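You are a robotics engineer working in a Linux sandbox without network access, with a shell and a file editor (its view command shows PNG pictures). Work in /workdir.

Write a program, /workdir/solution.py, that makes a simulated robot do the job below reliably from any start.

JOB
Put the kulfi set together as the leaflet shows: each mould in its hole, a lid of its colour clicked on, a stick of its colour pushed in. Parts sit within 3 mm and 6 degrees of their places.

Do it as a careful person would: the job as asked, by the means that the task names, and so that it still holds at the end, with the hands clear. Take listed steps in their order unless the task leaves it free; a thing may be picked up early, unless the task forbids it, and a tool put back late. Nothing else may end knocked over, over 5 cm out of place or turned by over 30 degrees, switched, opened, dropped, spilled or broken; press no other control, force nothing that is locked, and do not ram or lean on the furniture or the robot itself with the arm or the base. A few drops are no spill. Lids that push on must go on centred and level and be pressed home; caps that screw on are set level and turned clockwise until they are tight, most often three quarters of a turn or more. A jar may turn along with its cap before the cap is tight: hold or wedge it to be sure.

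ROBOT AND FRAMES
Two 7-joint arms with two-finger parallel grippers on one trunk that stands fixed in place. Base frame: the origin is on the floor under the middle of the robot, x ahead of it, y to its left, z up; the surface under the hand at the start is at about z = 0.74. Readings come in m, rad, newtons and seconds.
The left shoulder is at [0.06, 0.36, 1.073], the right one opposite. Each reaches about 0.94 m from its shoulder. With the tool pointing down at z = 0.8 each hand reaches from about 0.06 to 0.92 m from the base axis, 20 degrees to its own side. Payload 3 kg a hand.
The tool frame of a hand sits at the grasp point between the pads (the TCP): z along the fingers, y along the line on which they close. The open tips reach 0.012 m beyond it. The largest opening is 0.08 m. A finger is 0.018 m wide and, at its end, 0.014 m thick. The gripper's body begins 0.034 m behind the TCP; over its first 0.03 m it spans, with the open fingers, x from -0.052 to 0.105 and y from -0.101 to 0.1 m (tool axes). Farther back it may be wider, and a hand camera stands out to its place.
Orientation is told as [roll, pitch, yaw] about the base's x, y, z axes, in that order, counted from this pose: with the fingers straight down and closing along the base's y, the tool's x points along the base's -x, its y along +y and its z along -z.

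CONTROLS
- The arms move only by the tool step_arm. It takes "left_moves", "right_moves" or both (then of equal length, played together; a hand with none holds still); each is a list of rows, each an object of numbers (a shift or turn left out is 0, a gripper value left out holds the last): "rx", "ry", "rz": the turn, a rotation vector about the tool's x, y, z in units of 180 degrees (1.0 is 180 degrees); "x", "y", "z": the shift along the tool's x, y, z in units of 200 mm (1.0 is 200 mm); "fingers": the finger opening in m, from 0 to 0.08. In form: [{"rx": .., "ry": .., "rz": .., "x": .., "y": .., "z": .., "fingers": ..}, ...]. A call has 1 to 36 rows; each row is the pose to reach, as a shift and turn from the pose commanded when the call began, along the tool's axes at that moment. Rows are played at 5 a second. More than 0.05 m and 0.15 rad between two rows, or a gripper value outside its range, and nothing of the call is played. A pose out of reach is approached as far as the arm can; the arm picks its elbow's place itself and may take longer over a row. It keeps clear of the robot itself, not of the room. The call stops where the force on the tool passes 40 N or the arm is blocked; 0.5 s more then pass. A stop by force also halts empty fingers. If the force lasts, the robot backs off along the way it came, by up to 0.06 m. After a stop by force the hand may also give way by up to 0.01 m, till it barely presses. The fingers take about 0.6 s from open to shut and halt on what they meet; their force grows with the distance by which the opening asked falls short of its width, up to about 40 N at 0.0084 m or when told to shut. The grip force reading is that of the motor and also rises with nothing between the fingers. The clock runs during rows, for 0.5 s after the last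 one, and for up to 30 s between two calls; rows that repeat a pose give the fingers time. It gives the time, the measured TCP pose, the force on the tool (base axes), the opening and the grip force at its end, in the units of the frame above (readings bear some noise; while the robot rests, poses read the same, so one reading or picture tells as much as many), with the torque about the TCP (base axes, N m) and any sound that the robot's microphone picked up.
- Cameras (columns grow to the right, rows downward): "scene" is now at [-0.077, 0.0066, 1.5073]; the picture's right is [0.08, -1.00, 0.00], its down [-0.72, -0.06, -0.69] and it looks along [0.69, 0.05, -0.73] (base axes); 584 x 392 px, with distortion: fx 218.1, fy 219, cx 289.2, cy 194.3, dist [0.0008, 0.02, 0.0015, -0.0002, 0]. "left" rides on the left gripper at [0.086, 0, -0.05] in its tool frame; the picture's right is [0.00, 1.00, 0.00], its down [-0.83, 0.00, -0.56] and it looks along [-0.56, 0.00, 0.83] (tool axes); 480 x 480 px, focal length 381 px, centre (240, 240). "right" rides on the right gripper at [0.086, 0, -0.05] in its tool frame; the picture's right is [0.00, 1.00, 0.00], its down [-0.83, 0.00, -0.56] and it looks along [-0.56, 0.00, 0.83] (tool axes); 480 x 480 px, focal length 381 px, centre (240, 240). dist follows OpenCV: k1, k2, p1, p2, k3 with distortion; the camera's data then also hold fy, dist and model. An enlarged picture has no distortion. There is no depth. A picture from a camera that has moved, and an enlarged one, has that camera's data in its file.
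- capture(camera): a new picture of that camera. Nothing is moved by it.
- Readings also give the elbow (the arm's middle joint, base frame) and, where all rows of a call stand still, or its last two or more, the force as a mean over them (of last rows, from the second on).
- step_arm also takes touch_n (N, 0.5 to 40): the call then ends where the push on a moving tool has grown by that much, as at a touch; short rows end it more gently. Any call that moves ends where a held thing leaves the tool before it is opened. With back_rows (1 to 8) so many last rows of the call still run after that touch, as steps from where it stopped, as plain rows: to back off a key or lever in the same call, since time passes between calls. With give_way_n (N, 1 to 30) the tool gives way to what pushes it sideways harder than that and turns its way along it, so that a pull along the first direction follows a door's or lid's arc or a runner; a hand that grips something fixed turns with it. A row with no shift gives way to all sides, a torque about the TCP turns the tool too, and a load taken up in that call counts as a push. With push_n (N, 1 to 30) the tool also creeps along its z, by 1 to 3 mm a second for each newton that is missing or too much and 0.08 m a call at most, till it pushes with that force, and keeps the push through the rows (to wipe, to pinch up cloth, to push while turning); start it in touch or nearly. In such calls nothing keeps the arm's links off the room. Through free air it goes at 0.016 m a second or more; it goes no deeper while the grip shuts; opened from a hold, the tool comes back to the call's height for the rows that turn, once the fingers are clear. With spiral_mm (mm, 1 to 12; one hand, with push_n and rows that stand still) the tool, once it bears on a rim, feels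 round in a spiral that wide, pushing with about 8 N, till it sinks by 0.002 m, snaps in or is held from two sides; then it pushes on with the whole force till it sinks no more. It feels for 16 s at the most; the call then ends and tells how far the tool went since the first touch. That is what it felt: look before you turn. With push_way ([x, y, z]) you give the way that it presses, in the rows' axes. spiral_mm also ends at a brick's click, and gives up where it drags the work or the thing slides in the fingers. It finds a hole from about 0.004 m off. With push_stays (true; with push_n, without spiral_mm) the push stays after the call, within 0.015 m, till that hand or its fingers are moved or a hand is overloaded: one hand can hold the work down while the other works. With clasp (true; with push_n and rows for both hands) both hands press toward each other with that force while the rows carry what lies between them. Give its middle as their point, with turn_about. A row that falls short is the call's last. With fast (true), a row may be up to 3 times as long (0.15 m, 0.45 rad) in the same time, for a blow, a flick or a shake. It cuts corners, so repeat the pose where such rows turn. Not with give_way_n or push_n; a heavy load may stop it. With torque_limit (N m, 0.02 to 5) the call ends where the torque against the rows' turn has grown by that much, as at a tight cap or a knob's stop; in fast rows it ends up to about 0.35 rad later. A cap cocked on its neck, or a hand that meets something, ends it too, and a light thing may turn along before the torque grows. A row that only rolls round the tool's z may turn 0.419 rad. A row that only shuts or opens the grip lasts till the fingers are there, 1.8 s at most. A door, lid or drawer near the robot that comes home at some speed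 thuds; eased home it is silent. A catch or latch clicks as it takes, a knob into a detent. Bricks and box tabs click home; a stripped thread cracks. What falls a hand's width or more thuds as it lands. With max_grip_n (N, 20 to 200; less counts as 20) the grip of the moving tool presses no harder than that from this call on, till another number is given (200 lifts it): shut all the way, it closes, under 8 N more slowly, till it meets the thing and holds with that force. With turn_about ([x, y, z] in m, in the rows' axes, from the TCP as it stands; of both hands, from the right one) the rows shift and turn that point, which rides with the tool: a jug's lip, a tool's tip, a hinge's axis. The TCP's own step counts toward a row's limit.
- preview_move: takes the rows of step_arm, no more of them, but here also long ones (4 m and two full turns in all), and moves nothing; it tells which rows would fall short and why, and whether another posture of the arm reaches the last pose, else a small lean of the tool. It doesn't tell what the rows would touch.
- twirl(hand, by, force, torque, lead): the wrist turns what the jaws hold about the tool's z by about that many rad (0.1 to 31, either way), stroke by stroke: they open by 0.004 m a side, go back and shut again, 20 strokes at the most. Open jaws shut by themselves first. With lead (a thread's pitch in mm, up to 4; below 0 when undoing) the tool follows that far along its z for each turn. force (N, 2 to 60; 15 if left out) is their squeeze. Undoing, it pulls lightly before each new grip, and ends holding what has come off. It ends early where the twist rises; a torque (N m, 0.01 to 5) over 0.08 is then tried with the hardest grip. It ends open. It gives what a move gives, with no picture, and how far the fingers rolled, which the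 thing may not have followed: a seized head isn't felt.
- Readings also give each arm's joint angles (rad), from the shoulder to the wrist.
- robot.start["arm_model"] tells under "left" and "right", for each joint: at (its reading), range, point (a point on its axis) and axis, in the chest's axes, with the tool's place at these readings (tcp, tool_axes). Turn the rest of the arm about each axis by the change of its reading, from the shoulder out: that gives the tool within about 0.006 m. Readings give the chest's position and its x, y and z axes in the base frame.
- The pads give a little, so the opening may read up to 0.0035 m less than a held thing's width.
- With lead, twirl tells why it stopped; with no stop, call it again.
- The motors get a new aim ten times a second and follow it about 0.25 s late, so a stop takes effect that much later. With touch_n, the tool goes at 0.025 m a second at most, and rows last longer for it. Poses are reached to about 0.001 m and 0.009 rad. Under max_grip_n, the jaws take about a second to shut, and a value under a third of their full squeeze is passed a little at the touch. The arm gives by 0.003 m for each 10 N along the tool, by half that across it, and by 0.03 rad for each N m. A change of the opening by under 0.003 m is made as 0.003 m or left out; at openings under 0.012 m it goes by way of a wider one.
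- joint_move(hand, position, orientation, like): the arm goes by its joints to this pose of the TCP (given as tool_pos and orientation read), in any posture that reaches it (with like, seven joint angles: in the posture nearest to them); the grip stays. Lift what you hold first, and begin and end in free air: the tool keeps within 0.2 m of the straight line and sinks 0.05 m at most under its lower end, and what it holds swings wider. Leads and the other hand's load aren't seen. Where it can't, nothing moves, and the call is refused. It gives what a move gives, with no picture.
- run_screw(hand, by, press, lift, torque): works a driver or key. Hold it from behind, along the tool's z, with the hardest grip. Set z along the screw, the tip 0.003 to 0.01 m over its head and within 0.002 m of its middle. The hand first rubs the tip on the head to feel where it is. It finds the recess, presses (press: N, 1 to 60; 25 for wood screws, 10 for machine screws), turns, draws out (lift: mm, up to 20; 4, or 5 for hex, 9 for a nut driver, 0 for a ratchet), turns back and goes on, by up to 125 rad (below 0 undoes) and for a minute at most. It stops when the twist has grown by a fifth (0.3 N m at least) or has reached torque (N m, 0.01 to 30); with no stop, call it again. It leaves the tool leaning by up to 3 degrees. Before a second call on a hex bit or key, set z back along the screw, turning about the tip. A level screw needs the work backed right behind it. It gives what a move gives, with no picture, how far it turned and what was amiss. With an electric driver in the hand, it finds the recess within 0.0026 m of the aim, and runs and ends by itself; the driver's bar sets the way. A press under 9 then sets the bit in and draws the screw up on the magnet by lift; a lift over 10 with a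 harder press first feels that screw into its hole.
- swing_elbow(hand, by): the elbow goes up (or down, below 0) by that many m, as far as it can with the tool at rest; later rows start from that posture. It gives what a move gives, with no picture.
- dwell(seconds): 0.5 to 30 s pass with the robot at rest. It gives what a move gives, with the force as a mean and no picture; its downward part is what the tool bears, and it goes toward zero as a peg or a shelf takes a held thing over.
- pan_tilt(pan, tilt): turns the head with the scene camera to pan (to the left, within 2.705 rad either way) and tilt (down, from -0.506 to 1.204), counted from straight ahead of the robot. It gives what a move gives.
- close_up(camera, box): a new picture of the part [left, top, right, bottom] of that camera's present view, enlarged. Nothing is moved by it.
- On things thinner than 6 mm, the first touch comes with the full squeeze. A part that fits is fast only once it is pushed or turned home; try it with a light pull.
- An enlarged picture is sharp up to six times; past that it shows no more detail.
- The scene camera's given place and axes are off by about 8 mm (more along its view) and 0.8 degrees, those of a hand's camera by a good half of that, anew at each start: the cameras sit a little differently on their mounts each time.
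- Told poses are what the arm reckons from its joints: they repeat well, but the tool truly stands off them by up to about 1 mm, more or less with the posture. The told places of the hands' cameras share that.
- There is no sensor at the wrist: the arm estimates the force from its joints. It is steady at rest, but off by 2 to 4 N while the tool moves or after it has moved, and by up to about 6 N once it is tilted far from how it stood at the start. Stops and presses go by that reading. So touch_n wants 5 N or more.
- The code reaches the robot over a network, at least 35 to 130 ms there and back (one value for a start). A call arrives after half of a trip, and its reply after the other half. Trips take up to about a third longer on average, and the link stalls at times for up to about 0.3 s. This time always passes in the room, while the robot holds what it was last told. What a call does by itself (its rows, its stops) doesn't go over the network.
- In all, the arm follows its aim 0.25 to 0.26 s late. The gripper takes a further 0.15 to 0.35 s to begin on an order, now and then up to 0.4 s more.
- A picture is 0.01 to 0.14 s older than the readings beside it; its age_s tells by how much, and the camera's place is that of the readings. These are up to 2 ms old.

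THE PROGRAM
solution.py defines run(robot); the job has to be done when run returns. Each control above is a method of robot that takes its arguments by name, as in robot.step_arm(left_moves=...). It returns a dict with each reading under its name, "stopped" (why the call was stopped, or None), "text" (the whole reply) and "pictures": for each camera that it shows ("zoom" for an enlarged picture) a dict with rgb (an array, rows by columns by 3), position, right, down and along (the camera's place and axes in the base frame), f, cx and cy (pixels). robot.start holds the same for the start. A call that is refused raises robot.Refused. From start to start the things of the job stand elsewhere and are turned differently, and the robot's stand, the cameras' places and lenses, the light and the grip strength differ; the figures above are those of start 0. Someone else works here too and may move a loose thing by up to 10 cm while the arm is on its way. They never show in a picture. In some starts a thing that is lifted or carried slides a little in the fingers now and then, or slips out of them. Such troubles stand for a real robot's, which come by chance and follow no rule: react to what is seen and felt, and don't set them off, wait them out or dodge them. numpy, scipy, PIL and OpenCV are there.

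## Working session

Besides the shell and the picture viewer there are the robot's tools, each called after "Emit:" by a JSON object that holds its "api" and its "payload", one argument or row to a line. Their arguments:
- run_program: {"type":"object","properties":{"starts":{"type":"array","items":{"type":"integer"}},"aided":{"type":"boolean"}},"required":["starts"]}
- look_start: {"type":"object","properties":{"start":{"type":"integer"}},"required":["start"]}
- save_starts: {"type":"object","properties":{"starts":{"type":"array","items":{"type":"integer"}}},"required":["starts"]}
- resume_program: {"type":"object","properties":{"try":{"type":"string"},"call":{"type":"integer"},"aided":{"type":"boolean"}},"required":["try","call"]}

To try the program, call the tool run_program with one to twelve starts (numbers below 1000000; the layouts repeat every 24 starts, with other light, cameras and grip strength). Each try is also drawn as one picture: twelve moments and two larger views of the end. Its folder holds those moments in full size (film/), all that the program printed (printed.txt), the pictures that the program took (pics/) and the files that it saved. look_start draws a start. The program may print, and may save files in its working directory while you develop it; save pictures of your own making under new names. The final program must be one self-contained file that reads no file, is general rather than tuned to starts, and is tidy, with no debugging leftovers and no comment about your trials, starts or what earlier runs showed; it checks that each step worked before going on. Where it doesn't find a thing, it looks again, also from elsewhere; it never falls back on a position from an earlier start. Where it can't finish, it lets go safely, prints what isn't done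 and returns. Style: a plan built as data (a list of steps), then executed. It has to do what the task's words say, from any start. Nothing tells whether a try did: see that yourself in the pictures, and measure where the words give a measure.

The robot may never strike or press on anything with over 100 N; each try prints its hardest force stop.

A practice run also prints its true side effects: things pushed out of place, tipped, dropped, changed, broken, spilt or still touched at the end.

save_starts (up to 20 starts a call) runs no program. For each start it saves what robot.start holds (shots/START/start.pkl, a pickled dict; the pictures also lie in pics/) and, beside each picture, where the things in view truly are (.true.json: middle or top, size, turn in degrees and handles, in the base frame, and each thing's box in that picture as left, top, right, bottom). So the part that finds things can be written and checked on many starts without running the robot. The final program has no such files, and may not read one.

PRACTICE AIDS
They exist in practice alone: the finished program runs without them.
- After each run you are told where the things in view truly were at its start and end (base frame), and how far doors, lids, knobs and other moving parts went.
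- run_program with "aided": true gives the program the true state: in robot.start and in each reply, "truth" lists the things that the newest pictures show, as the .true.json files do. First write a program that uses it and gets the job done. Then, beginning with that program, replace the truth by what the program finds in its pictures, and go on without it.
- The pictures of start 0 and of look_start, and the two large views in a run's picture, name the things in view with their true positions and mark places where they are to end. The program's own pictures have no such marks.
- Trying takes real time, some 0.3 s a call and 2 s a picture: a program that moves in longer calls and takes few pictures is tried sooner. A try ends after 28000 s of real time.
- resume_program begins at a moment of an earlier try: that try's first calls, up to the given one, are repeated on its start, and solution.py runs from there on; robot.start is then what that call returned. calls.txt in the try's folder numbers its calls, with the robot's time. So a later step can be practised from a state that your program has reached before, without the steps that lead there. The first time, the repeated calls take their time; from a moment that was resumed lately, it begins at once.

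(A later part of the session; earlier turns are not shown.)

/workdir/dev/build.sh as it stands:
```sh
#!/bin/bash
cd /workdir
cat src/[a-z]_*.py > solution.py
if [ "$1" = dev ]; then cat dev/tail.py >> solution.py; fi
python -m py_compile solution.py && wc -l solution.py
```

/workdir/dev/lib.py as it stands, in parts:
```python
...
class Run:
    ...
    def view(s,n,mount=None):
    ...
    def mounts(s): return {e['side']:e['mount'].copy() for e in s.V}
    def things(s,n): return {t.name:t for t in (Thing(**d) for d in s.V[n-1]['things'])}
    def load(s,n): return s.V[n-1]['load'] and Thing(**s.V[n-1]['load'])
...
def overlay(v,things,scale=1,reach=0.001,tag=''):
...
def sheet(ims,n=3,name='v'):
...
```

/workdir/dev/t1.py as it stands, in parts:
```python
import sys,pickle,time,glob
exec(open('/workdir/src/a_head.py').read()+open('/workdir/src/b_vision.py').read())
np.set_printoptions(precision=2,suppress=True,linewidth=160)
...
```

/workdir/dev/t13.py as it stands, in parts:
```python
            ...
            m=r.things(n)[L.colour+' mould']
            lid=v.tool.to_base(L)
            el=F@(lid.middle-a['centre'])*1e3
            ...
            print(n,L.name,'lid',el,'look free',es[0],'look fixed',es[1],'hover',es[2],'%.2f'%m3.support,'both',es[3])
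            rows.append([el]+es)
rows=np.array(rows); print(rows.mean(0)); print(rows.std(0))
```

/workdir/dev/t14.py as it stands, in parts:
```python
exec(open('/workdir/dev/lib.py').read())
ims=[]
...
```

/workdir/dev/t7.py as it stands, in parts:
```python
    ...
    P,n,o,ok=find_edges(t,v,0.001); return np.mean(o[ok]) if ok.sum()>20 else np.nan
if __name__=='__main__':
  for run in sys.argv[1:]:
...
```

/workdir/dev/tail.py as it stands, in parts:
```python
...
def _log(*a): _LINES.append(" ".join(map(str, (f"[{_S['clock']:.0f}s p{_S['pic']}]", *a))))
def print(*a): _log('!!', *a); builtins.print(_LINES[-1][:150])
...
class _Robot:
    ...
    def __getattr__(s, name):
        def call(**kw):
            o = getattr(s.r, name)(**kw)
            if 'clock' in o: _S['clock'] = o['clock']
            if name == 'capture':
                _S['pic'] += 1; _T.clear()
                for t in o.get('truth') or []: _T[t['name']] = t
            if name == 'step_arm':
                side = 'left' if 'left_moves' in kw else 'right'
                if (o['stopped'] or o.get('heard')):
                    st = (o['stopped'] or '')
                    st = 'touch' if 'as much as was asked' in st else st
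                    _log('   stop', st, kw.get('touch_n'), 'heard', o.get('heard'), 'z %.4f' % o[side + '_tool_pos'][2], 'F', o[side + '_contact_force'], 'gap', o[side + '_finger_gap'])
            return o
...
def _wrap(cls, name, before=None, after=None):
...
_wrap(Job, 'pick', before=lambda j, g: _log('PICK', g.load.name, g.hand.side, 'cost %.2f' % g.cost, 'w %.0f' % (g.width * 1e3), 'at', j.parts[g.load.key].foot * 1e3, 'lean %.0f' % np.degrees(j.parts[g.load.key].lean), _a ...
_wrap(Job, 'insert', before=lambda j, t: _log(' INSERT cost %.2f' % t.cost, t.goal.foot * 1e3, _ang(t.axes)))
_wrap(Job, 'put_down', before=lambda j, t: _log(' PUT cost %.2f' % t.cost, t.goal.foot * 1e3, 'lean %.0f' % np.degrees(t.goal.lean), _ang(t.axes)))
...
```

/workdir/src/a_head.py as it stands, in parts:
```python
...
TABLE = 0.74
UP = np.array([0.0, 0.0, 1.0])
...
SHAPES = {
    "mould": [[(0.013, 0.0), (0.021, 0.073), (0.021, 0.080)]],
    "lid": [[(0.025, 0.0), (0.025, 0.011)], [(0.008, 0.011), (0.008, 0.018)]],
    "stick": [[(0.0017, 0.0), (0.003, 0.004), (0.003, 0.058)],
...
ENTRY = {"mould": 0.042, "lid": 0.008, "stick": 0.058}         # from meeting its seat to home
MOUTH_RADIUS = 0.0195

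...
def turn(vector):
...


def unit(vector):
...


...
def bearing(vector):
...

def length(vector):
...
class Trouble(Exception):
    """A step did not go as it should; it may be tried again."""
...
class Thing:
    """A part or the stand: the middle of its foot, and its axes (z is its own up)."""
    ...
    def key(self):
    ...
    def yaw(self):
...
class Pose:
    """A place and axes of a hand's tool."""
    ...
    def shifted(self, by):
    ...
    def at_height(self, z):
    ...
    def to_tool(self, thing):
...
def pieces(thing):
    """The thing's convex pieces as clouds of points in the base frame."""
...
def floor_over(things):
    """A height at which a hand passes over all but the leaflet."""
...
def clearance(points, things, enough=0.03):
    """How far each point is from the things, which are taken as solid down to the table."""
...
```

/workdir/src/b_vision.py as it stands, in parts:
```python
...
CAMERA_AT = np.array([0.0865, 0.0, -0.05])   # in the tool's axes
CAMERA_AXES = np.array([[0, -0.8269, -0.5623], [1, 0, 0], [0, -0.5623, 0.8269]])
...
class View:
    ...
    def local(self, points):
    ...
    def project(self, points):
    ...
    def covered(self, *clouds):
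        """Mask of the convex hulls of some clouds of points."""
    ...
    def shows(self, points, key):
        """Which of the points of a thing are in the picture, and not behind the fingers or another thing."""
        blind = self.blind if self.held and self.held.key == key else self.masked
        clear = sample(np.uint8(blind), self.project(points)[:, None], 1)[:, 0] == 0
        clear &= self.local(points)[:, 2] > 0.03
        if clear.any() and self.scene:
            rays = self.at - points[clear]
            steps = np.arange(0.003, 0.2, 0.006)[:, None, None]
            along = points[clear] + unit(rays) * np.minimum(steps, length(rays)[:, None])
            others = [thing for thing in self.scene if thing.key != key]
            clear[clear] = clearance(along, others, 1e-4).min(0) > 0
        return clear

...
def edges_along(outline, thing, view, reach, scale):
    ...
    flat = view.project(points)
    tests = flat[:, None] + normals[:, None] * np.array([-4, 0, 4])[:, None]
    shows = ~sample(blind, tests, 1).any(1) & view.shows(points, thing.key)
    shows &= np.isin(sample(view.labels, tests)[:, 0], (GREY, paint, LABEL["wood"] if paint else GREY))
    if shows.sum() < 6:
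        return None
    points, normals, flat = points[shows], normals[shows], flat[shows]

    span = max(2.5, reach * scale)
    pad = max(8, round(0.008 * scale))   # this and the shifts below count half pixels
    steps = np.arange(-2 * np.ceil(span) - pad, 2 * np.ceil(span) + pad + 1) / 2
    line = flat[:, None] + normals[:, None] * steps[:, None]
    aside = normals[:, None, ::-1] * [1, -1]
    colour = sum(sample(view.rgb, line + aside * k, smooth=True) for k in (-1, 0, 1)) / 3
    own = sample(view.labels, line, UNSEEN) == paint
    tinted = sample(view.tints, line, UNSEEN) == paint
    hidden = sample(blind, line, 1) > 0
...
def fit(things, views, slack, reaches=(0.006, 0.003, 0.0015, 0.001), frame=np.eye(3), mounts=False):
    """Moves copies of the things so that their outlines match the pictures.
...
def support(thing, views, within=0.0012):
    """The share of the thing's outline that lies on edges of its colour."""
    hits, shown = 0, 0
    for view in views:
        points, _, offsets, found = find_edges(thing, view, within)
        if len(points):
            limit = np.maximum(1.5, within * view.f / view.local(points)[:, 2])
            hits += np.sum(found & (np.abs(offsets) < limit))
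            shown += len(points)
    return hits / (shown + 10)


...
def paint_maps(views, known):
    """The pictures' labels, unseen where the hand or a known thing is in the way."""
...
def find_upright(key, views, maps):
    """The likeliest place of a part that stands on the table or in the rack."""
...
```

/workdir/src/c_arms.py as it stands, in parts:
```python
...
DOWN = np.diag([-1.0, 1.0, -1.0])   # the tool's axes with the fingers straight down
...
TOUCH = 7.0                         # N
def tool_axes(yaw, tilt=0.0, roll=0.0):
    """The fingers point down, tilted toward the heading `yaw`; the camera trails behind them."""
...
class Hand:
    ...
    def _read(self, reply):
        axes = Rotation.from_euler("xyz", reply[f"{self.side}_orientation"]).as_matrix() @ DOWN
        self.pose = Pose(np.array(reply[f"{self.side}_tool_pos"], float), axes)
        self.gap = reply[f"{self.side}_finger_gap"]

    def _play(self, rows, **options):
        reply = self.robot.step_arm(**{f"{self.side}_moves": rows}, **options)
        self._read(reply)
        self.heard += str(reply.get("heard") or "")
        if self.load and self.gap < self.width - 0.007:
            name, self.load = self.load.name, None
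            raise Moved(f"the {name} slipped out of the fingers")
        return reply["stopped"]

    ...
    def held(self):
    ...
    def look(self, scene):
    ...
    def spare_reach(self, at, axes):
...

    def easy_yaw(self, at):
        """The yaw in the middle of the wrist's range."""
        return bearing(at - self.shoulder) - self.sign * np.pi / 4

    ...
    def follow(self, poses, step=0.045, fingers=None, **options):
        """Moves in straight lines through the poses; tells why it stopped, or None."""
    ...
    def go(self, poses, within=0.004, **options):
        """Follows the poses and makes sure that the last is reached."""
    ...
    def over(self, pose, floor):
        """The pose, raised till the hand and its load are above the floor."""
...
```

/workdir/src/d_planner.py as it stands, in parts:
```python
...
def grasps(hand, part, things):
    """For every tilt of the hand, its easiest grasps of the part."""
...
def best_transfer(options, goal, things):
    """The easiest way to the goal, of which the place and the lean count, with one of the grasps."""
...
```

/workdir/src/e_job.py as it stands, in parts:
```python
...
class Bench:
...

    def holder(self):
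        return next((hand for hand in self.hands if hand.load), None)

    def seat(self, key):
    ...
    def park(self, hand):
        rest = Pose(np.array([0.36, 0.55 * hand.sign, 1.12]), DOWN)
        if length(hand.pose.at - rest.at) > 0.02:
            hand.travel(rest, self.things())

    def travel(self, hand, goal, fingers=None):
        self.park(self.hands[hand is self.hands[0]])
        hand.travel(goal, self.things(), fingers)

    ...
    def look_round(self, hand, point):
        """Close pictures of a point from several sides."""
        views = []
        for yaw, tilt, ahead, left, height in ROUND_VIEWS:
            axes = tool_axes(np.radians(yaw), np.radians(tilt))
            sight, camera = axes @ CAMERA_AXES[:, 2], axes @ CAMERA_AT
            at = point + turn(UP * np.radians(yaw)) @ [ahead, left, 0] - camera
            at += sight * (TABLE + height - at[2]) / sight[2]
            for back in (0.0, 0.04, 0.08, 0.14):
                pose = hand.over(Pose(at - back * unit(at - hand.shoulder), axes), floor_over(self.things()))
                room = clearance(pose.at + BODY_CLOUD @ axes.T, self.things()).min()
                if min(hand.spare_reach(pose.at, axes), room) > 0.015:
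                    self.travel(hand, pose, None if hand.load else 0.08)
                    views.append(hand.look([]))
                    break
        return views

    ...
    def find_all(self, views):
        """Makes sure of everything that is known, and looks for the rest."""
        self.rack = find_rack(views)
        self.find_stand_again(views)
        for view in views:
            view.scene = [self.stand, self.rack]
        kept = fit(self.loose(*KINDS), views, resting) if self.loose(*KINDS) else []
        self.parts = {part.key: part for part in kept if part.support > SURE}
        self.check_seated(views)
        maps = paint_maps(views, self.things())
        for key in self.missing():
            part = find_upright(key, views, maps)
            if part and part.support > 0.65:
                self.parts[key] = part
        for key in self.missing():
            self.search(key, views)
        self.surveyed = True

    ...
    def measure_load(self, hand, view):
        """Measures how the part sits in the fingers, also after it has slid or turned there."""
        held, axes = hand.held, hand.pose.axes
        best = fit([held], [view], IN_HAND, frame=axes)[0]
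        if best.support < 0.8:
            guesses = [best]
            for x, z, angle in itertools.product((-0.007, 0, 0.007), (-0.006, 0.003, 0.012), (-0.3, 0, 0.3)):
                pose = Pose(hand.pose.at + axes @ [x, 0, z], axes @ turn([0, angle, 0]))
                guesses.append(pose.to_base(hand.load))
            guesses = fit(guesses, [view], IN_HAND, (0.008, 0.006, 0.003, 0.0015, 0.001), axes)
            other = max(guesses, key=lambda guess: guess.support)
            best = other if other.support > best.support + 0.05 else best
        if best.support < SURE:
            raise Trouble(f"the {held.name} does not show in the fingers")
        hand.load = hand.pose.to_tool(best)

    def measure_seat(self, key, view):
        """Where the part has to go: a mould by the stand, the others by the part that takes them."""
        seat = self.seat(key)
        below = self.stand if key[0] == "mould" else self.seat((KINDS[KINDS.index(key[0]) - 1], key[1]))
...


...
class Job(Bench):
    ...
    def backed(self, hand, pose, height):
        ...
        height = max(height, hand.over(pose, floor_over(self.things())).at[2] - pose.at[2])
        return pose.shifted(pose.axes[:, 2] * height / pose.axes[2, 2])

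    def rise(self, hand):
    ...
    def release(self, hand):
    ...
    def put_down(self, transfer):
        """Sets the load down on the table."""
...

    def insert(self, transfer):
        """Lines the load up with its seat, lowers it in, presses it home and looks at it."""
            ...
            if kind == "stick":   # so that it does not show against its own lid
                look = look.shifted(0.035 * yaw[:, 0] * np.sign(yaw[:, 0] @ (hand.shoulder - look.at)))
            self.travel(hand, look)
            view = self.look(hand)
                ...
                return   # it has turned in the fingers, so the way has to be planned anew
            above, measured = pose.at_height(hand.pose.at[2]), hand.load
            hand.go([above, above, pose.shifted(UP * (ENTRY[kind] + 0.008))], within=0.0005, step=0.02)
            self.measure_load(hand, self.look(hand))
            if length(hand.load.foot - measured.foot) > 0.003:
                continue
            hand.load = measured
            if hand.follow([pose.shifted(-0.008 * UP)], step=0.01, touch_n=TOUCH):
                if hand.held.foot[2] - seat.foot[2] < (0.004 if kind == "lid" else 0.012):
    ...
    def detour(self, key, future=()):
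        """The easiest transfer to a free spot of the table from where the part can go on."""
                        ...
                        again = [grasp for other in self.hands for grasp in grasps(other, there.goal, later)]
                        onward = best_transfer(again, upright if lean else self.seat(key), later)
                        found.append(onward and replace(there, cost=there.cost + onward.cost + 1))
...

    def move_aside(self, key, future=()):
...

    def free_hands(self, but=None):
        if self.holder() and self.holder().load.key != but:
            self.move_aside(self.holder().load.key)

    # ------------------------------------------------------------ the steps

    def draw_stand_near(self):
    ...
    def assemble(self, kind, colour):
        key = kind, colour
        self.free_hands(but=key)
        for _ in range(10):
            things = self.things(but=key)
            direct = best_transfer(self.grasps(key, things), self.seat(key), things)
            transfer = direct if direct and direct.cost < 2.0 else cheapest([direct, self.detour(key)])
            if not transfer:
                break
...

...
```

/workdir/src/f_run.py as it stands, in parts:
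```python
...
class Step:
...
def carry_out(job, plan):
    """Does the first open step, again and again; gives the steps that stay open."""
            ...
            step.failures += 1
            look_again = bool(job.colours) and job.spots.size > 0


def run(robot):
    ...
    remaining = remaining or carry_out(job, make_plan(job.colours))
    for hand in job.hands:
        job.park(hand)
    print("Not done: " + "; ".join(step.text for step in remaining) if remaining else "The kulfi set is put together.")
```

View /workdir/dev/v.png

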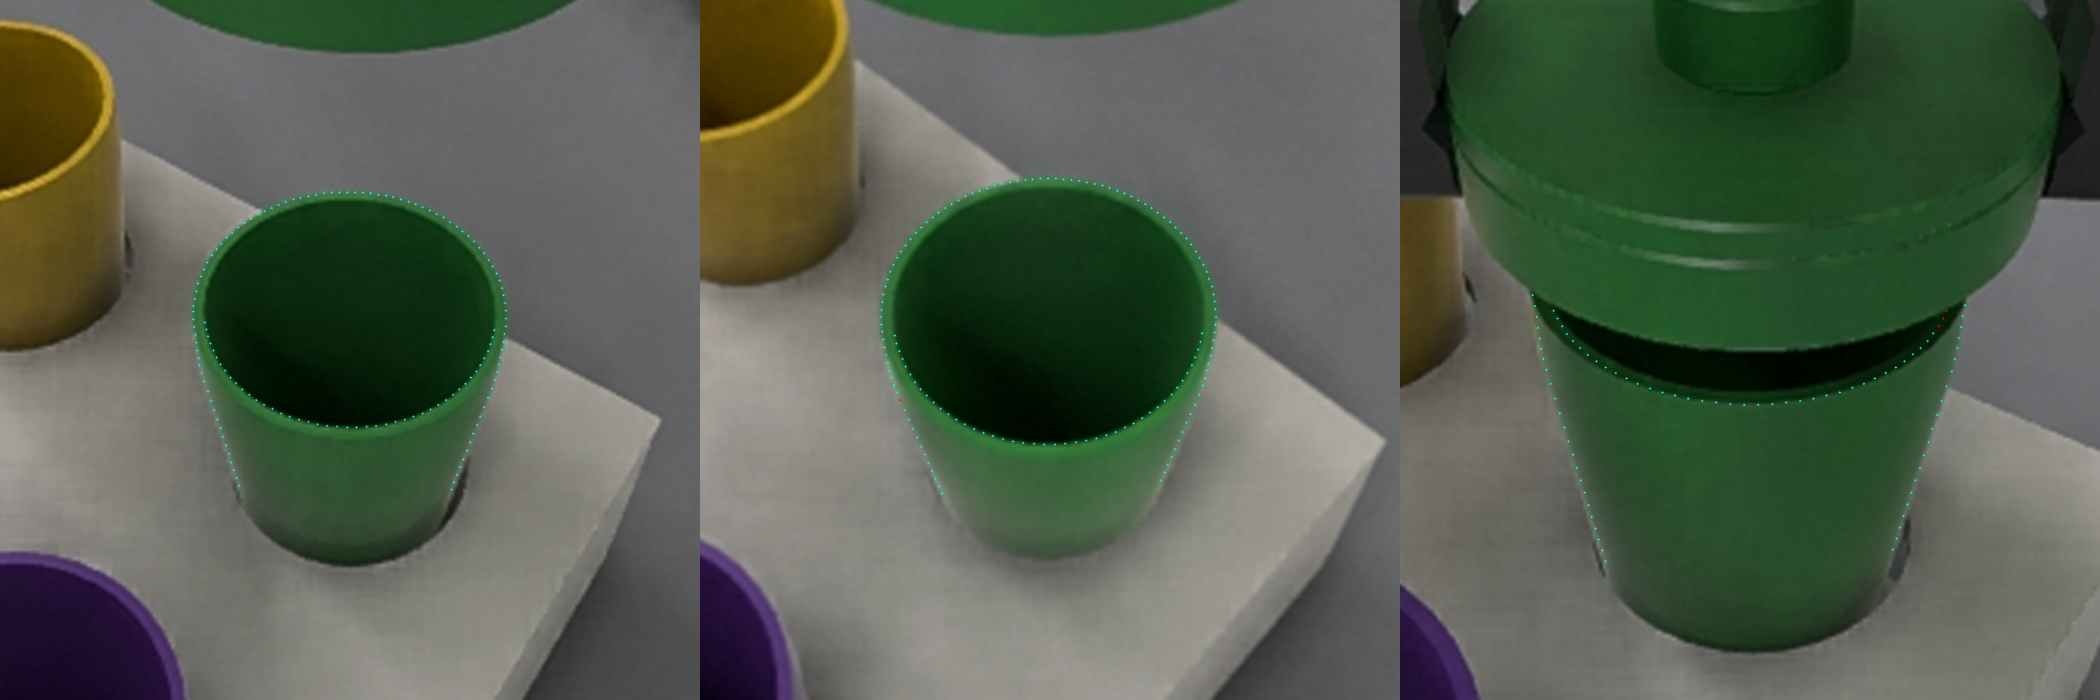

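```bash
cd /workdir && cat > dev/t15.py <<'E'
exec(open('/workdir/dev/lib.py').read())
from collections import defaultdict
import multiprocessing as mp
def work(name):
    out=[]
    r=Run(name)
    for side in('left','right'):
        mount=r.mounts()[side]
        # groups: consecutive empty-hand views before a pick, plus the calibration views
        ns=[n for n,e in enumerate(r.V,1) if e['side']==side and n<=22]
        views=[r.view(n,mount) for n in ns]
        th=[t for t in r.things(23).values() if t.kind in('mould','lid','stand')]
        sc=list(r.things(23).values())
        for v in views: v.scene=sc
        th=fit(th,views,resting,(0.003,0.0015,0.001,0.001),mounts=True)
        for v in views:
            for t in th:
                d=v.local(t.middle)[2]
                if t.kind=='stand' or d<0.06 or d>0.5: continue
                for ol in (part_outline,)+((mouth_outline,) if t.kind=='mould' and d<0.3 else ()):
                    if np.abs(v.project(t.middle)-240).max()>230: continue
                    e=edges_along(ol,t,v,0.001,v.f/d)
                    if e is None: continue
                    P,n,o,ok=e
                    h=(P-t.foot)@t.axis; dd=v.local(P)[:,2]
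                    for hh,oo,di in zip(h[ok],o[ok],dd[ok]):
                        if t.kind=='mould': band='mouth' if ol is mouth_outline else 'top' if hh>0.0795 else 'collar' if hh>0.073 else 'upper' if hh>0.04 else 'lower' if hh>0.0005 else 'foot'
                        else: band='foot' if hh<0.0003 else 'wall' if hh<0.0107 else 'top' if hh<0.0113 else 'boss'
                        out.append((name,t.kind,band,0 if di<0.17 else 1 if di<0.26 else 2,oo,oo*di/v.f*1e3))
    return out
if __name__=='__main__':
    res=sum(mp.Pool(6).map(work,[f'011_start{k}' for k in (0,1,2,3,4)]),[])
    G=defaultdict(list)
    for name,k,b,d,px,mm in res: G[k,b,d].append((px,mm))
    for k in sorted(G): a=np.array(G[k]); print(k,len(a),'px %.2f mm %.2f'%tuple(np.median(a,0)),'sd %.2f'%a[:,0].std())
E
nproc; time python dev/t15.py
```

```text
2
('lid', 'foot', 0) 36 px -0.67 mm -0.29 sd 0.45
('lid', 'foot', 1) 2201 px -0.33 mm -0.20 sd 0.55
('lid', 'foot', 2) 4057 px -0.46 mm -0.45 sd 0.50
('lid', 'top', 0) 99 px -0.04 mm -0.02 sd 0.44
('lid', 'top', 1) 2790 px -0.27 mm -0.16 sd 0.36
('lid', 'top', 2) 4606 px -0.19 mm -0.19 sd 0.36
('lid', 'wall', 0) 5 px 0.13 mm 0.05 sd 0.12
('lid', 'wall', 1) 333 px -0.29 mm -0.17 sd 0.51
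('lid', 'wall', 2) 734 px -0.28 mm -0.26 sd 0.49
('mould', 'collar', 0) 195 px 0.04 mm 0.02 sd 0.63
('mould', 'collar', 1) 408 px -0.03 mm -0.02 sd 0.50
('mould', 'collar', 2) 627 px -0.05 mm -0.04 sd 0.61
('mould', 'foot', 0) 24 px 2.43 mm 1.04 sd 1.09
('mould', 'foot', 1) 688 px 0.85 mm 0.51 sd 0.70
('mould', 'foot', 2) 1813 px 0.09 mm 0.08 sd 0.57
('mould', 'lower', 0) 65 px 1.77 mm 0.73 sd 0.97
('mould', 'lower', 1) 1762 px 1.02 mm 0.58 sd 0.82
('mould', 'lower', 2) 2903 px 0.24 mm 0.22 sd 0.66
('mould', 'mouth', 0) 1301 px -0.22 mm -0.08 sd 0.52
('mould', 'mouth', 1) 2115 px 0.00 mm 0.00 sd 0.39
('mould', 'mouth', 2) 55 px 0.12 mm 0.09 sd 0.51
('mould', 'top', 0) 1156 px 0.25 mm 0.10 sd 0.49
('mould', 'top', 1) 1794 px 0.31 mm 0.16 sd 0.44
('mould', 'top', 2) 3307 px -0.10 mm -0.11 sd 0.67
('mould', 'upper', 0) 396 px 0.58 mm 0.23 sd 0.82
('mould', 'upper', 1) 1659 px 0.23 mm 0.13 sd 0.51
('mould', 'upper', 2) 2102 px -0.02 mm -0.02 sd 0.44
real	0m14.402s
user	0m27.374s
sys	0m0.695s
```

```bash
cd /workdir && sed -i 's/"mould": \[\[(0.013, 0.0), (0.021, 0.073), (0.021, 0.080)\]\]/"mould": [[(0.0137, 0.0), (0.0211, 0.073), (0.0211, 0.080)]]/; s/\[\[(0.025, 0.0), (0.025, 0.011)\]/[[(0.0248, 0.0), (0.0248, 0.011)]/; s/^MOUTH_RADIUS = 0.0195/MOUTH_RADIUS = 0.0196/' src/a_head.py && python dev/t15.py && sed -i 's/            lid=v.tool.to_base(L)/            L=u.tool.to_tool(fit([u.held],[u],IN_HAND,frame=u.tool.axes)[0]); lid=v.tool.to_base(L)/; s/            rows.append(\[el\]+es)/            if el[2]<4: rows.append([el]+es)/' dev/t13.py && python dev/t13.py 011_start0 011_start1 011_start2 011_start3 011_start5 | tail -32
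```

```text
('lid', 'foot', 0) 36 px -0.17 mm -0.08 sd 0.47
('lid', 'foot', 1) 2218 px -0.11 mm -0.07 sd 0.53
('lid', 'foot', 2) 4048 px -0.28 mm -0.28 sd 0.47
('lid', 'top', 0) 101 px 0.23 mm 0.09 sd 0.39
('lid', 'top', 1) 2804 px -0.03 mm -0.02 sd 0.33
('lid', 'top', 2) 4556 px -0.07 mm -0.07 sd 0.34
('lid', 'wall', 0) 6 px 0.33 mm 0.15 sd 0.23
('lid', 'wall', 1) 341 px -0.01 mm -0.01 sd 0.53
('lid', 'wall', 2) 748 px -0.11 mm -0.10 sd 0.47
('mould', 'collar', 0) 199 px -0.05 mm -0.02 sd 0.58
('mould', 'collar', 1) 399 px -0.10 mm -0.05 sd 0.45
('mould', 'collar', 2) 620 px -0.05 mm -0.05 sd 0.56
('mould', 'foot', 0) 27 px 0.83 mm 0.36 sd 0.58
('mould', 'foot', 1) 719 px 0.03 mm 0.01 sd 0.49
('mould', 'foot', 2) 1937 px -0.22 mm -0.22 sd 0.52
('mould', 'lower', 0) 75 px 0.73 mm 0.31 sd 0.48
('mould', 'lower', 1) 1754 px 0.34 mm 0.20 sd 0.58
('mould', 'lower', 2) 2896 px -0.08 mm -0.08 sd 0.62
('mould', 'mouth', 0) 1294 px -0.19 mm -0.07 sd 0.43
('mould', 'mouth', 1) 2108 px -0.07 mm -0.04 sd 0.34
('mould', 'mouth', 2) 56 px -0.19 mm -0.13 sd 0.56
('mould', 'top', 0) 1146 px 0.06 mm 0.02 sd 0.42
('mould', 'top', 1) 1798 px 0.07 mm 0.04 sd 0.41
('mould', 'top', 2) 3318 px -0.27 mm -0.28 sd 0.67
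('mould', 'upper', 0) 382 px 0.23 mm 0.09 sd 0.59
('mould', 'upper', 1) 1631 px -0.01 mm -0.01 sd 0.46
('mould', 'upper', 2) 2072 px -0.16 mm -0.15 sd 0.45
011_start0
79 green lid lid [-2.3  0.5  1.1] look free [-0.3 -0.8 -0.2] look fixed [ 0.4 -0.8 -1.1] hover [ 0.5 -0.6 -2.3] 0.87 both [-0.1 -0.7 -0.5]
86 yellow lid lid [-0.2 -1.   0.1] look free [0.4 0.3 0.1] look fixed [ 0.5  0.3 -0.1] hover [ 0.2  0.  -1.9] 0.88 both [ 0.5  0.2 -0.2]
93 red lid lid [-2.5  0.3  0.6] look free [-0.4  0.5  0.3] look fixed [ 0.2  0.5 -0.6] hover [-0.1  0.7 -1.6] 0.87 both [ 0.4  0.6 -1.5]
011_start1
73 green lid lid [-2.  -0.9  0.5] look free [-0.3  0.1  0.1] look fixed [ 0.1  0.  -0.5] hover [ 0.1  0.1 -2. ] 0.85 both [-0.1  0.  -0.3]
83 yellow lid lid [-1.9  1.2  0.8] look free [ 0.1 -0.5  0.5] look fixed [-0.  -0.5 -0.8] hover [ 1.7 -1.5 -0.8] 0.00 both [ 0.1 -0.5  0.5]
90 red lid lid [-1.8 -0.8  0.3] look free [-0.5  0.4 -0.5] look fixed [-0.7  0.4 -0.3] hover [-0.8  0.3 -0.4] 0.87 both [-0.5  0.3 -0.5]
011_start2
79 green lid lid [-0.8 -0.3  0.5] look free [-0.2 -1.   0.3] look fixed [ 0.4 -1.1 -0.5] hover [ 0.3 -0.9 -1.1] 0.89 both [ 0.5 -1.  -0.7]
94 yellow lid lid [-1.3 -0.9  1.5] look free [-0.3  0.5  0.1] look fixed [ 0.6  0.6 -1.5] hover [ 0.1  0.5 -2.1] 0.88 both [-0.2  0.5 -0. ]
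101 red lid lid [-1.1 -0.7  1.5] look free [-0.2 -0.5 -0.9] look fixed [ 0.4 -0.5 -1.5] hover [-0.1 -0.3 -1.9] 0.88 both [-0.5 -0.4 -0.5]
011_start3
73 green lid lid [-1.5 -0.   0.6] look free [-0.6  0.2  0.2] look fixed [-0.1  0.2 -0.6] hover [ 0.2  0.3 -2.2] 0.88 both [ 0.2  0.3 -1.6]
93 yellow lid lid [-1.6 -0.   1.3] look free [-0.3 -0.1 -0.3] look fixed [ 0.4 -0.1 -1.3] hover [ 0.   0.2 -1.6] 0.88 both [ 0.5  0.  -1.9]
011_start5
201 green lid lid [-1.   1.   0.6] look free [-0.4  0.1  0.4] look fixed [ 0.4  0.  -0.6] hover [ 0.3 -0.3 -1.8] 0.89 both [-0.  -0.1 -0.2]
208 yellow lid lid [-1.1  0.3  1.5] look free [-0.2  0.8 -0.4] look fixed [ 0.5  0.8 -1.5] hover [-0.5  0.7 -2.1] 0.87 both [-0.   0.7 -0.8]
215 red lid lid [-2.7 -0.7  6. ] look free [ 3.2  0.2 -4.6] look fixed [ 3.8  0.2 -6. ] hover [ 3.4  0.3 -7.4] 0.85 both [ 4.   0.4 -8.2]
[[-1.5 -0.1  0.8]
 [-0.2  0.  -0. ]
 [ 0.2 -0.  -0.8]
 [ 0.1 -0.1 -1.7]
 [ 0.1  0.  -0.6]]
[[0.6 0.7 0.4]
 [0.2 0.5 0.4]
 [0.3 0.5 0.4]
 [0.6 0.6 0.6]
 [0.3 0.5 0.6]]
```

```bash
cd /workdir && python - <<'E'
exec(open('/workdir/dev/lib.py').read())
r=Run('011_start5'); M=r.mounts(); th=list(r.things(115).values())
ims=[]
for n in range(1,11):
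    v=r.view(n,M[r.V[n-1]['side']]); v.scene=[t for t in th if t.kind in('stand','rack')]
    ims.append(overlay(v,th,tag=n))
sheet(ims,4)
E
```

```text
(no output)
```

View /workdir/dev/v.png

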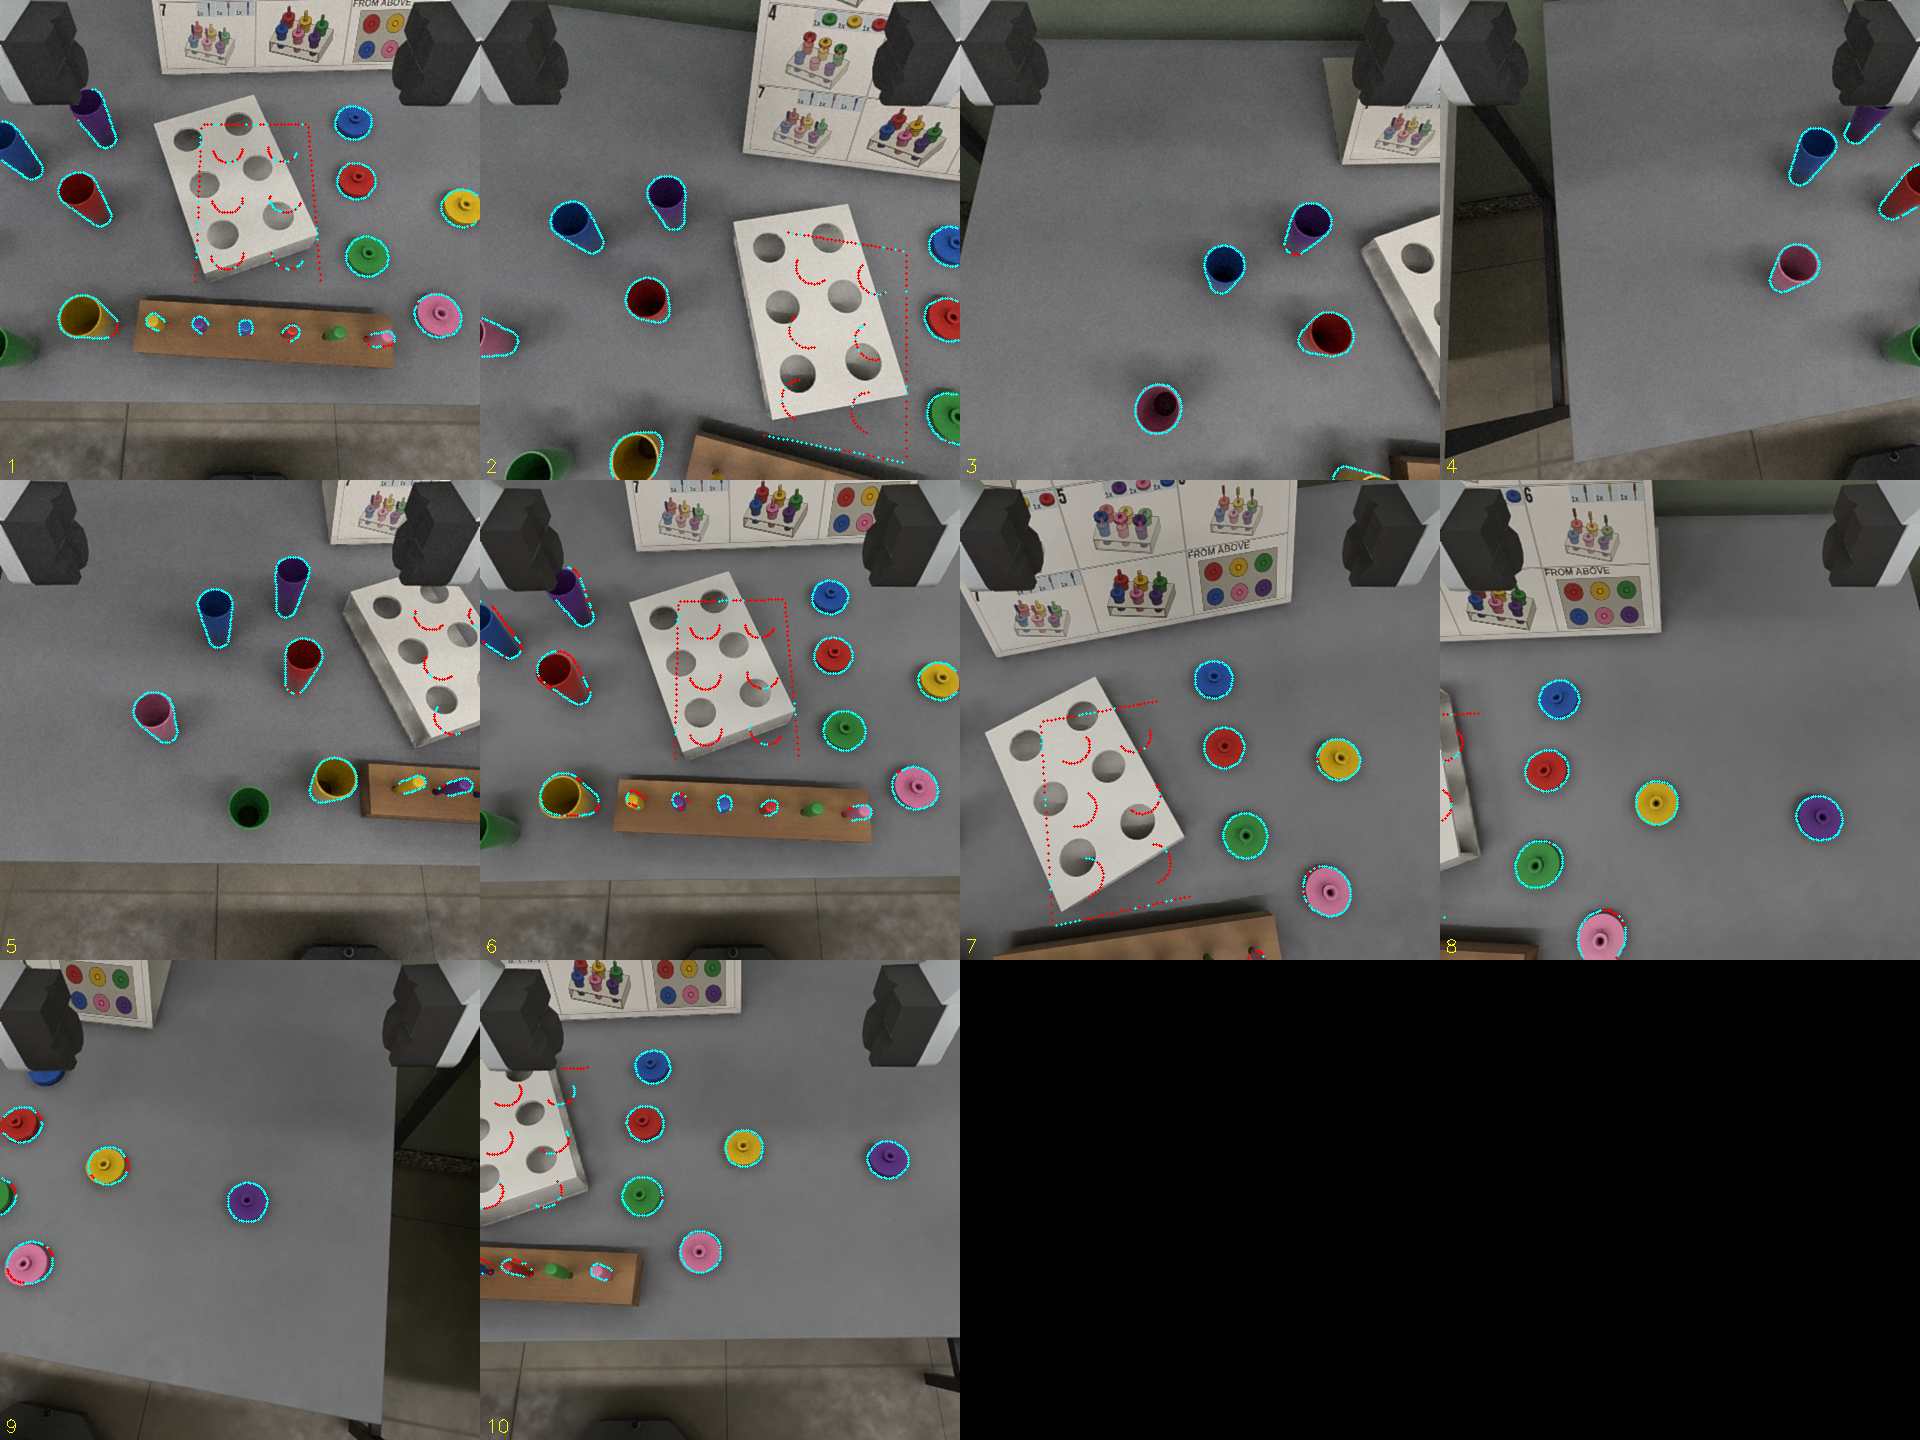

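```bash
cd /workdir && cp -r src dev/src_v2 && python - <<'E'
import re
def sub(f,a,b,cnt=1):
    s=open(f).read(); assert s.count(a)>=1,(f,a); 
    assert cnt!=1 or s.count(a)==1,(f,a,s.count(a))
    open(f,'w').write(s.replace(a,b))
V,A,P,J,R=[f'src/{n}.py' for n in('b_vision','c_arms','d_planner','e_job','f_run')]
# vision
sub(V,'''        """Which of the points of a thing are in the picture, and not behind the fingers or another thing."""
        blind = self.blind if self.held and self.held.key == key else self.masked
''','''        """Which of the points of a thing are in the picture, neither hidden nor in front of their own colour."""
        others = [thing for thing in self.scene if thing.key != key]
        blind = self.blind if self.held and self.held.key == key else self.masked
        blind = blind | self.covered(*[piece for thing in others if thing.colour == key[1] for piece in pieces(thing)])
''')
sub(V,'''        if clear.any() and self.scene:''','''        if clear.any() and others:''')
sub(V,'''            others = [thing for thing in self.scene if thing.key != key]
            clear[clear]''','''            clear[clear]''')
sub(V,'span = max(2.5, reach * scale)','span = max(3.0, reach * scale)')
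sub(V,'limit = np.maximum(1.5, within','limit = np.maximum(2.4, within')
# arms
sub(A,'''        self.gap = reply[f"{self.side}_finger_gap"]
''','''        self.gap = reply[f"{self.side}_finger_gap"]
        self.joints = reply[f"{self.side}_joint angles"]
''')
sub(A,'''    def _play(self, rows, **options):
        reply = self.robot.step_arm(**{f"{self.side}_moves": rows}, **options)
        self._read(reply)
''','''    def _play(self, rows, **options):
        return self._note(self.robot.step_arm(**{f"{self.side}_moves": rows}, **options))

    def _note(self, reply):
        self._read(reply)
''')
sub(A,'''    def easy_yaw(self, at):''','''    def in_reach(self, pose):
        """The pose, drawn toward the shoulder as far as the arm needs."""
        while self.spare_reach(pose.at, pose.axes) < 0.012:
            pose = pose.shifted(0.005 * unit(self.shoulder - pose.at) * [1, 1, 0])
        return pose

    @property
    def winding(self):
        """How far the upper arm has turned about itself."""
        return abs(self.joints[2])

    def unwind(self):
        """Brings the elbow back over the line from the shoulder to the hand, which points down in free air."""
        swung = -bearing(self.pose.at - self.shoulder)
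        self._note(self.robot.joint_move(hand=self.side, position=self.pose.at.tolist(), orientation=[0, 0, 0],
                                         like=[swung, -0.2, 0, 2.3, 0, 1.0, swung]))

    def easy_yaw(self, at):''')
# job
sub(J,'''        rest = Pose(np.array([0.36, 0.55 * hand.sign, 1.12]), DOWN)
        if length(hand.pose.at - rest.at) > 0.02:
            hand.travel(rest, self.things())

    def travel(self, hand, goal, fingers=None):
        self.park(self.hands[hand is self.hands[0]])
''','''        """Takes a hand out of the way; with a load it stays over the table."""
        rest = np.array([0.36, 0.55 * hand.sign, 1.12])
        if hand.load:
            rest = self.spots[length(self.spots - [0.55, 0.8 * hand.sign, TABLE]).argmin()] + 0.28 * UP
        if length(hand.pose.at - rest) > 0.02:
            hand.travel(Pose(rest, DOWN), self.things())
        if hand.winding > 0.4:
            hand.unwind()

    def travel(self, hand, goal, fingers=None):
        self.park(self.hands[hand is self.hands[0]])
        if hand.winding > 1.4:
            self.park(hand)
''')
sub(J,'''            axes = tool_axes(np.radians(yaw), np.radians(tilt))
            sight, camera = axes @ CAMERA_AXES[:, 2], axes @ CAMERA_AT
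            at = point + turn(UP * np.radians(yaw)) @ [ahead, left, 0] - camera
''','''            yaw = np.clip(np.radians(yaw), *(hand.easy_yaw(point) + np.radians([-120, 120])))
            axes = tool_axes(yaw, np.radians(tilt))
            sight, camera = axes @ CAMERA_AXES[:, 2], axes @ CAMERA_AT
            at = point + turn(UP * yaw) @ [ahead, left, 0] - camera
''')
sub(J,'''            raise Trouble(f"the {held.name} does not show in the fingers")
        hand.load = hand.pose.to_tool(best)
''','''            raise Trouble(f"the {held.name} does not show in the fingers")
        # A glossy mould fades into what lies behind it, so only a clearly better fit counts.
        if held.kind != "mould" or best.support > support(held, [view]) + 0.12:
            hand.load = hand.pose.to_tool(best)
''')
sub(J,'''        return pose.shifted(pose.axes[:, 2] * height / pose.axes[2, 2])
''','''        return hand.in_reach(pose.shifted(pose.axes[:, 2] * height / pose.axes[2, 2]))
''')
sub(J,'''                look = look.shifted(0.035 * yaw[:, 0] * np.sign(yaw[:, 0] @ (hand.shoulder - look.at)))
''','''                look = hand.in_reach(look.shifted(0.035 * yaw[:, 0] * np.sign(yaw[:, 0] @ (hand.shoulder - look.at))))
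''')
sub(J,'''            above, measured = pose.at_height(hand.pose.at[2]), hand.load
            hand.go([above, above, pose.shifted(UP * (ENTRY[kind] + 0.008))], within=0.0005, step=0.02)
            self.measure_load(hand, self.look(hand))
            if length(hand.load.foot - measured.foot) > 0.003:
                continue
            hand.load = measured
''','''            above = pose.at_height(hand.pose.at[2])
            hand.go([above, above, pose.shifted(UP * (ENTRY[kind] + 0.008))], within=0.0005, step=0.02)
            if kind == "lid" and self.has_slid(hand):
                continue
''')
sub(J,'''    def measure_seat(self, key, view):''','''    def has_slid(self, hand):
        view = self.look(hand)
        return support(view.held, [view]) < SURE

    def measure_seat(self, key, view):''')
sub(J,'''        self.free_hands(but=key)
        for _ in range(10):
            things = self.things(but=key)
            direct = best_transfer(self.grasps(key, things), self.seat(key), things)
''','''        self.free_hands(but=key)
        if self.holder():
            self.measure_load(self.holder(), self.look(self.holder()))
        for _ in range(10):
            direct = best_transfer(self.grasps(key, self.things(but=key)), self.seat(key), self.round_seat(key))
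''')
sub(J,'''    def holder(self):''','''    def round_seat(self, key):
        """The things that a hand has to keep clear of when it fits the part."""
        return [thing for thing in self.things(but=key) if thing.colour != key[1] or thing.key not in self.home]

    def holder(self):''')
sub(J,'''onward = best_transfer(again, upright if lean else self.seat(key), later)''','''onward = best_transfer(again, upright if lean else self.seat(key), self.round_seat(key))''')
sub('dev/tail.py','''                if (o['stopped'] or o.get('heard')):''','''                for l in o['text'].split('\\n'):
                    if 'out of reach' in l: _log('   SHORT', l[:4], l[l.find('('):], o[side + '_joint angles'], o[side + '_tool_pos'], o[side + '_orientation'])
                if (o['stopped'] or o.get('heard')):''')
sub('dev/tail.py','''_wrap(Job, 'insert',''','''_wrap(Hand, 'unwind', before=lambda h: _log('   unwind', h.side, h.joints))
_wrap(Bench, 'has_slid', after=lambda r, j, h: r and _log('   SLID'))
_wrap(Job, 'insert',''')
E
cat > dev/t16.py <<'E'
exec(open('/workdir/dev/lib.py').read())
# offline: first find_all on the survey pictures
class R0:
    start=pickle.load(open('/workdir/shots/0/start.pkl','rb'))
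for name in sys.argv[1:]:
    r=Run(name); M=r.mounts(); j=Job(R0()); th=[Thing(**d) for d in pickle.load(open(r.dir+'/things.pkl','rb'))]
    j.stand,j.rack,j.leaflet=th[:3]; j.colours=['red','yellow','green','blue','pink','purple']
    views=[r.view(n,M[r.V[n-1]['side']]) for n in range(1,11)]
    j.search=lambda key,views: print('  search',key,(lambda p:p and (round(p.support,2),p.foot))(find_upright(key,views,paint_maps(views,j.things()))))
    j.find_all(views)
    ref={t.key:t for t in th}
    print(name,[(p.name,round(p.support,2)) for p in j.parts.values() if p.support<0.8],'maxerr %.1f'%max(1e3*length(p.middle-ref[k].middle) for k,p in j.parts.items() if k in ref))
E
python dev/t16.py 011_start{0,1,2,3,4,5}
```

```text
011_start0 [('pink stick', np.float64(0.73))] maxerr 1.7
011_start1 [] maxerr 0.5
011_start2 [('green mould', np.float64(0.8)), ('green stick', np.float64(0.78))] maxerr 0.3
011_start3 [('green stick', np.float64(0.74)), ('blue stick', np.float64(0.78))] maxerr 0.4
011_start4 [] maxerr 1.0
  search ('stick', 'yellow') (np.float64(0.64), array([0.52, 0.11, 0.75]))
  search ('stick', 'green') (np.float64(0.61), array([ 0.5 , -0.07,  0.75]))
  search ('stick', 'pink') (np.float64(0.6), array([ 0.5 , -0.12,  0.75]))
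011_start5 [('green mould', np.float64(0.69)), ('red stick', np.float64(0.74)), ('blue stick', np.float64(0.69)), ('purple stick', np.float64(0.75))] maxerr 2.8
```

```bash
cd /workdir && cat > dev/ed.py <<'E'
def sub(f,a,b):
    s=open(f).read(); assert s.count(a)==1,(f,a,s.count(a))
    open(f,'w').write(s.replace(a,b))
H,V,A,P,J,R=[f'/workdir/src/{n}.py' for n in('a_head','b_vision','c_arms','d_planner','e_job','f_run')]
T='/workdir/dev/tail.py'
E
python - <<'E'
exec(open('dev/ed.py').read())
sub(J,'if part and part.support > 0.65:','if part and part.support > (SURE if key[0] == "stick" else 0.65):')
sub(J,'''    def free_hands(self, but=None):
        if self.holder() and self.holder().load.key != but:
            self.move_aside(self.holder().load.key)
''','''    def free_hands(self, but=None):
        hand = self.holder()
        if hand and hand.load.key != but:
            transfer = self.detour(hand.load.key)
            self.put_down(transfer) if transfer else self.let_go(hand)
''')
sub(J,'''    def insert(self, transfer):''','''    def let_go(self, hand):
        """Leaves the load, however it is held, on the freest spot of the table."""
        room = clearance(self.spots, self.things(), 0.14) - (length((self.spots - hand.shoulder)[:, :2]) > 0.75)
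        pose = Pose(self.spots[room.argmax()], DOWN)
        self.travel(hand, hand.over(pose, floor_over(self.things())))
        hand.follow([hand.over(pose, TABLE - 0.01)], step=0.01, touch_n=TOUCH)
        self.release(hand)

    def insert(self, transfer):''')
s=open(J).read()+'''
    def withdraw(self):
        self.free_hands()
        for hand in self.hands:
            self.park(hand)
'''
open(J,'w').write(s)
sub(R,'''            look_again = bool(job.colours) and job.spots.size > 0
''','''            look_again = job.spots.size > 0 and (isinstance(trouble, Moved) or step.failures > 1)
''')
sub(R,'''    for hand in job.hands:
        job.park(hand)
''','''    remaining += carry_out(job, [Step("let go and take the hands away", Job.withdraw)])
''')
E
dev/build.sh dev
```

```text
1771 solution.py
```

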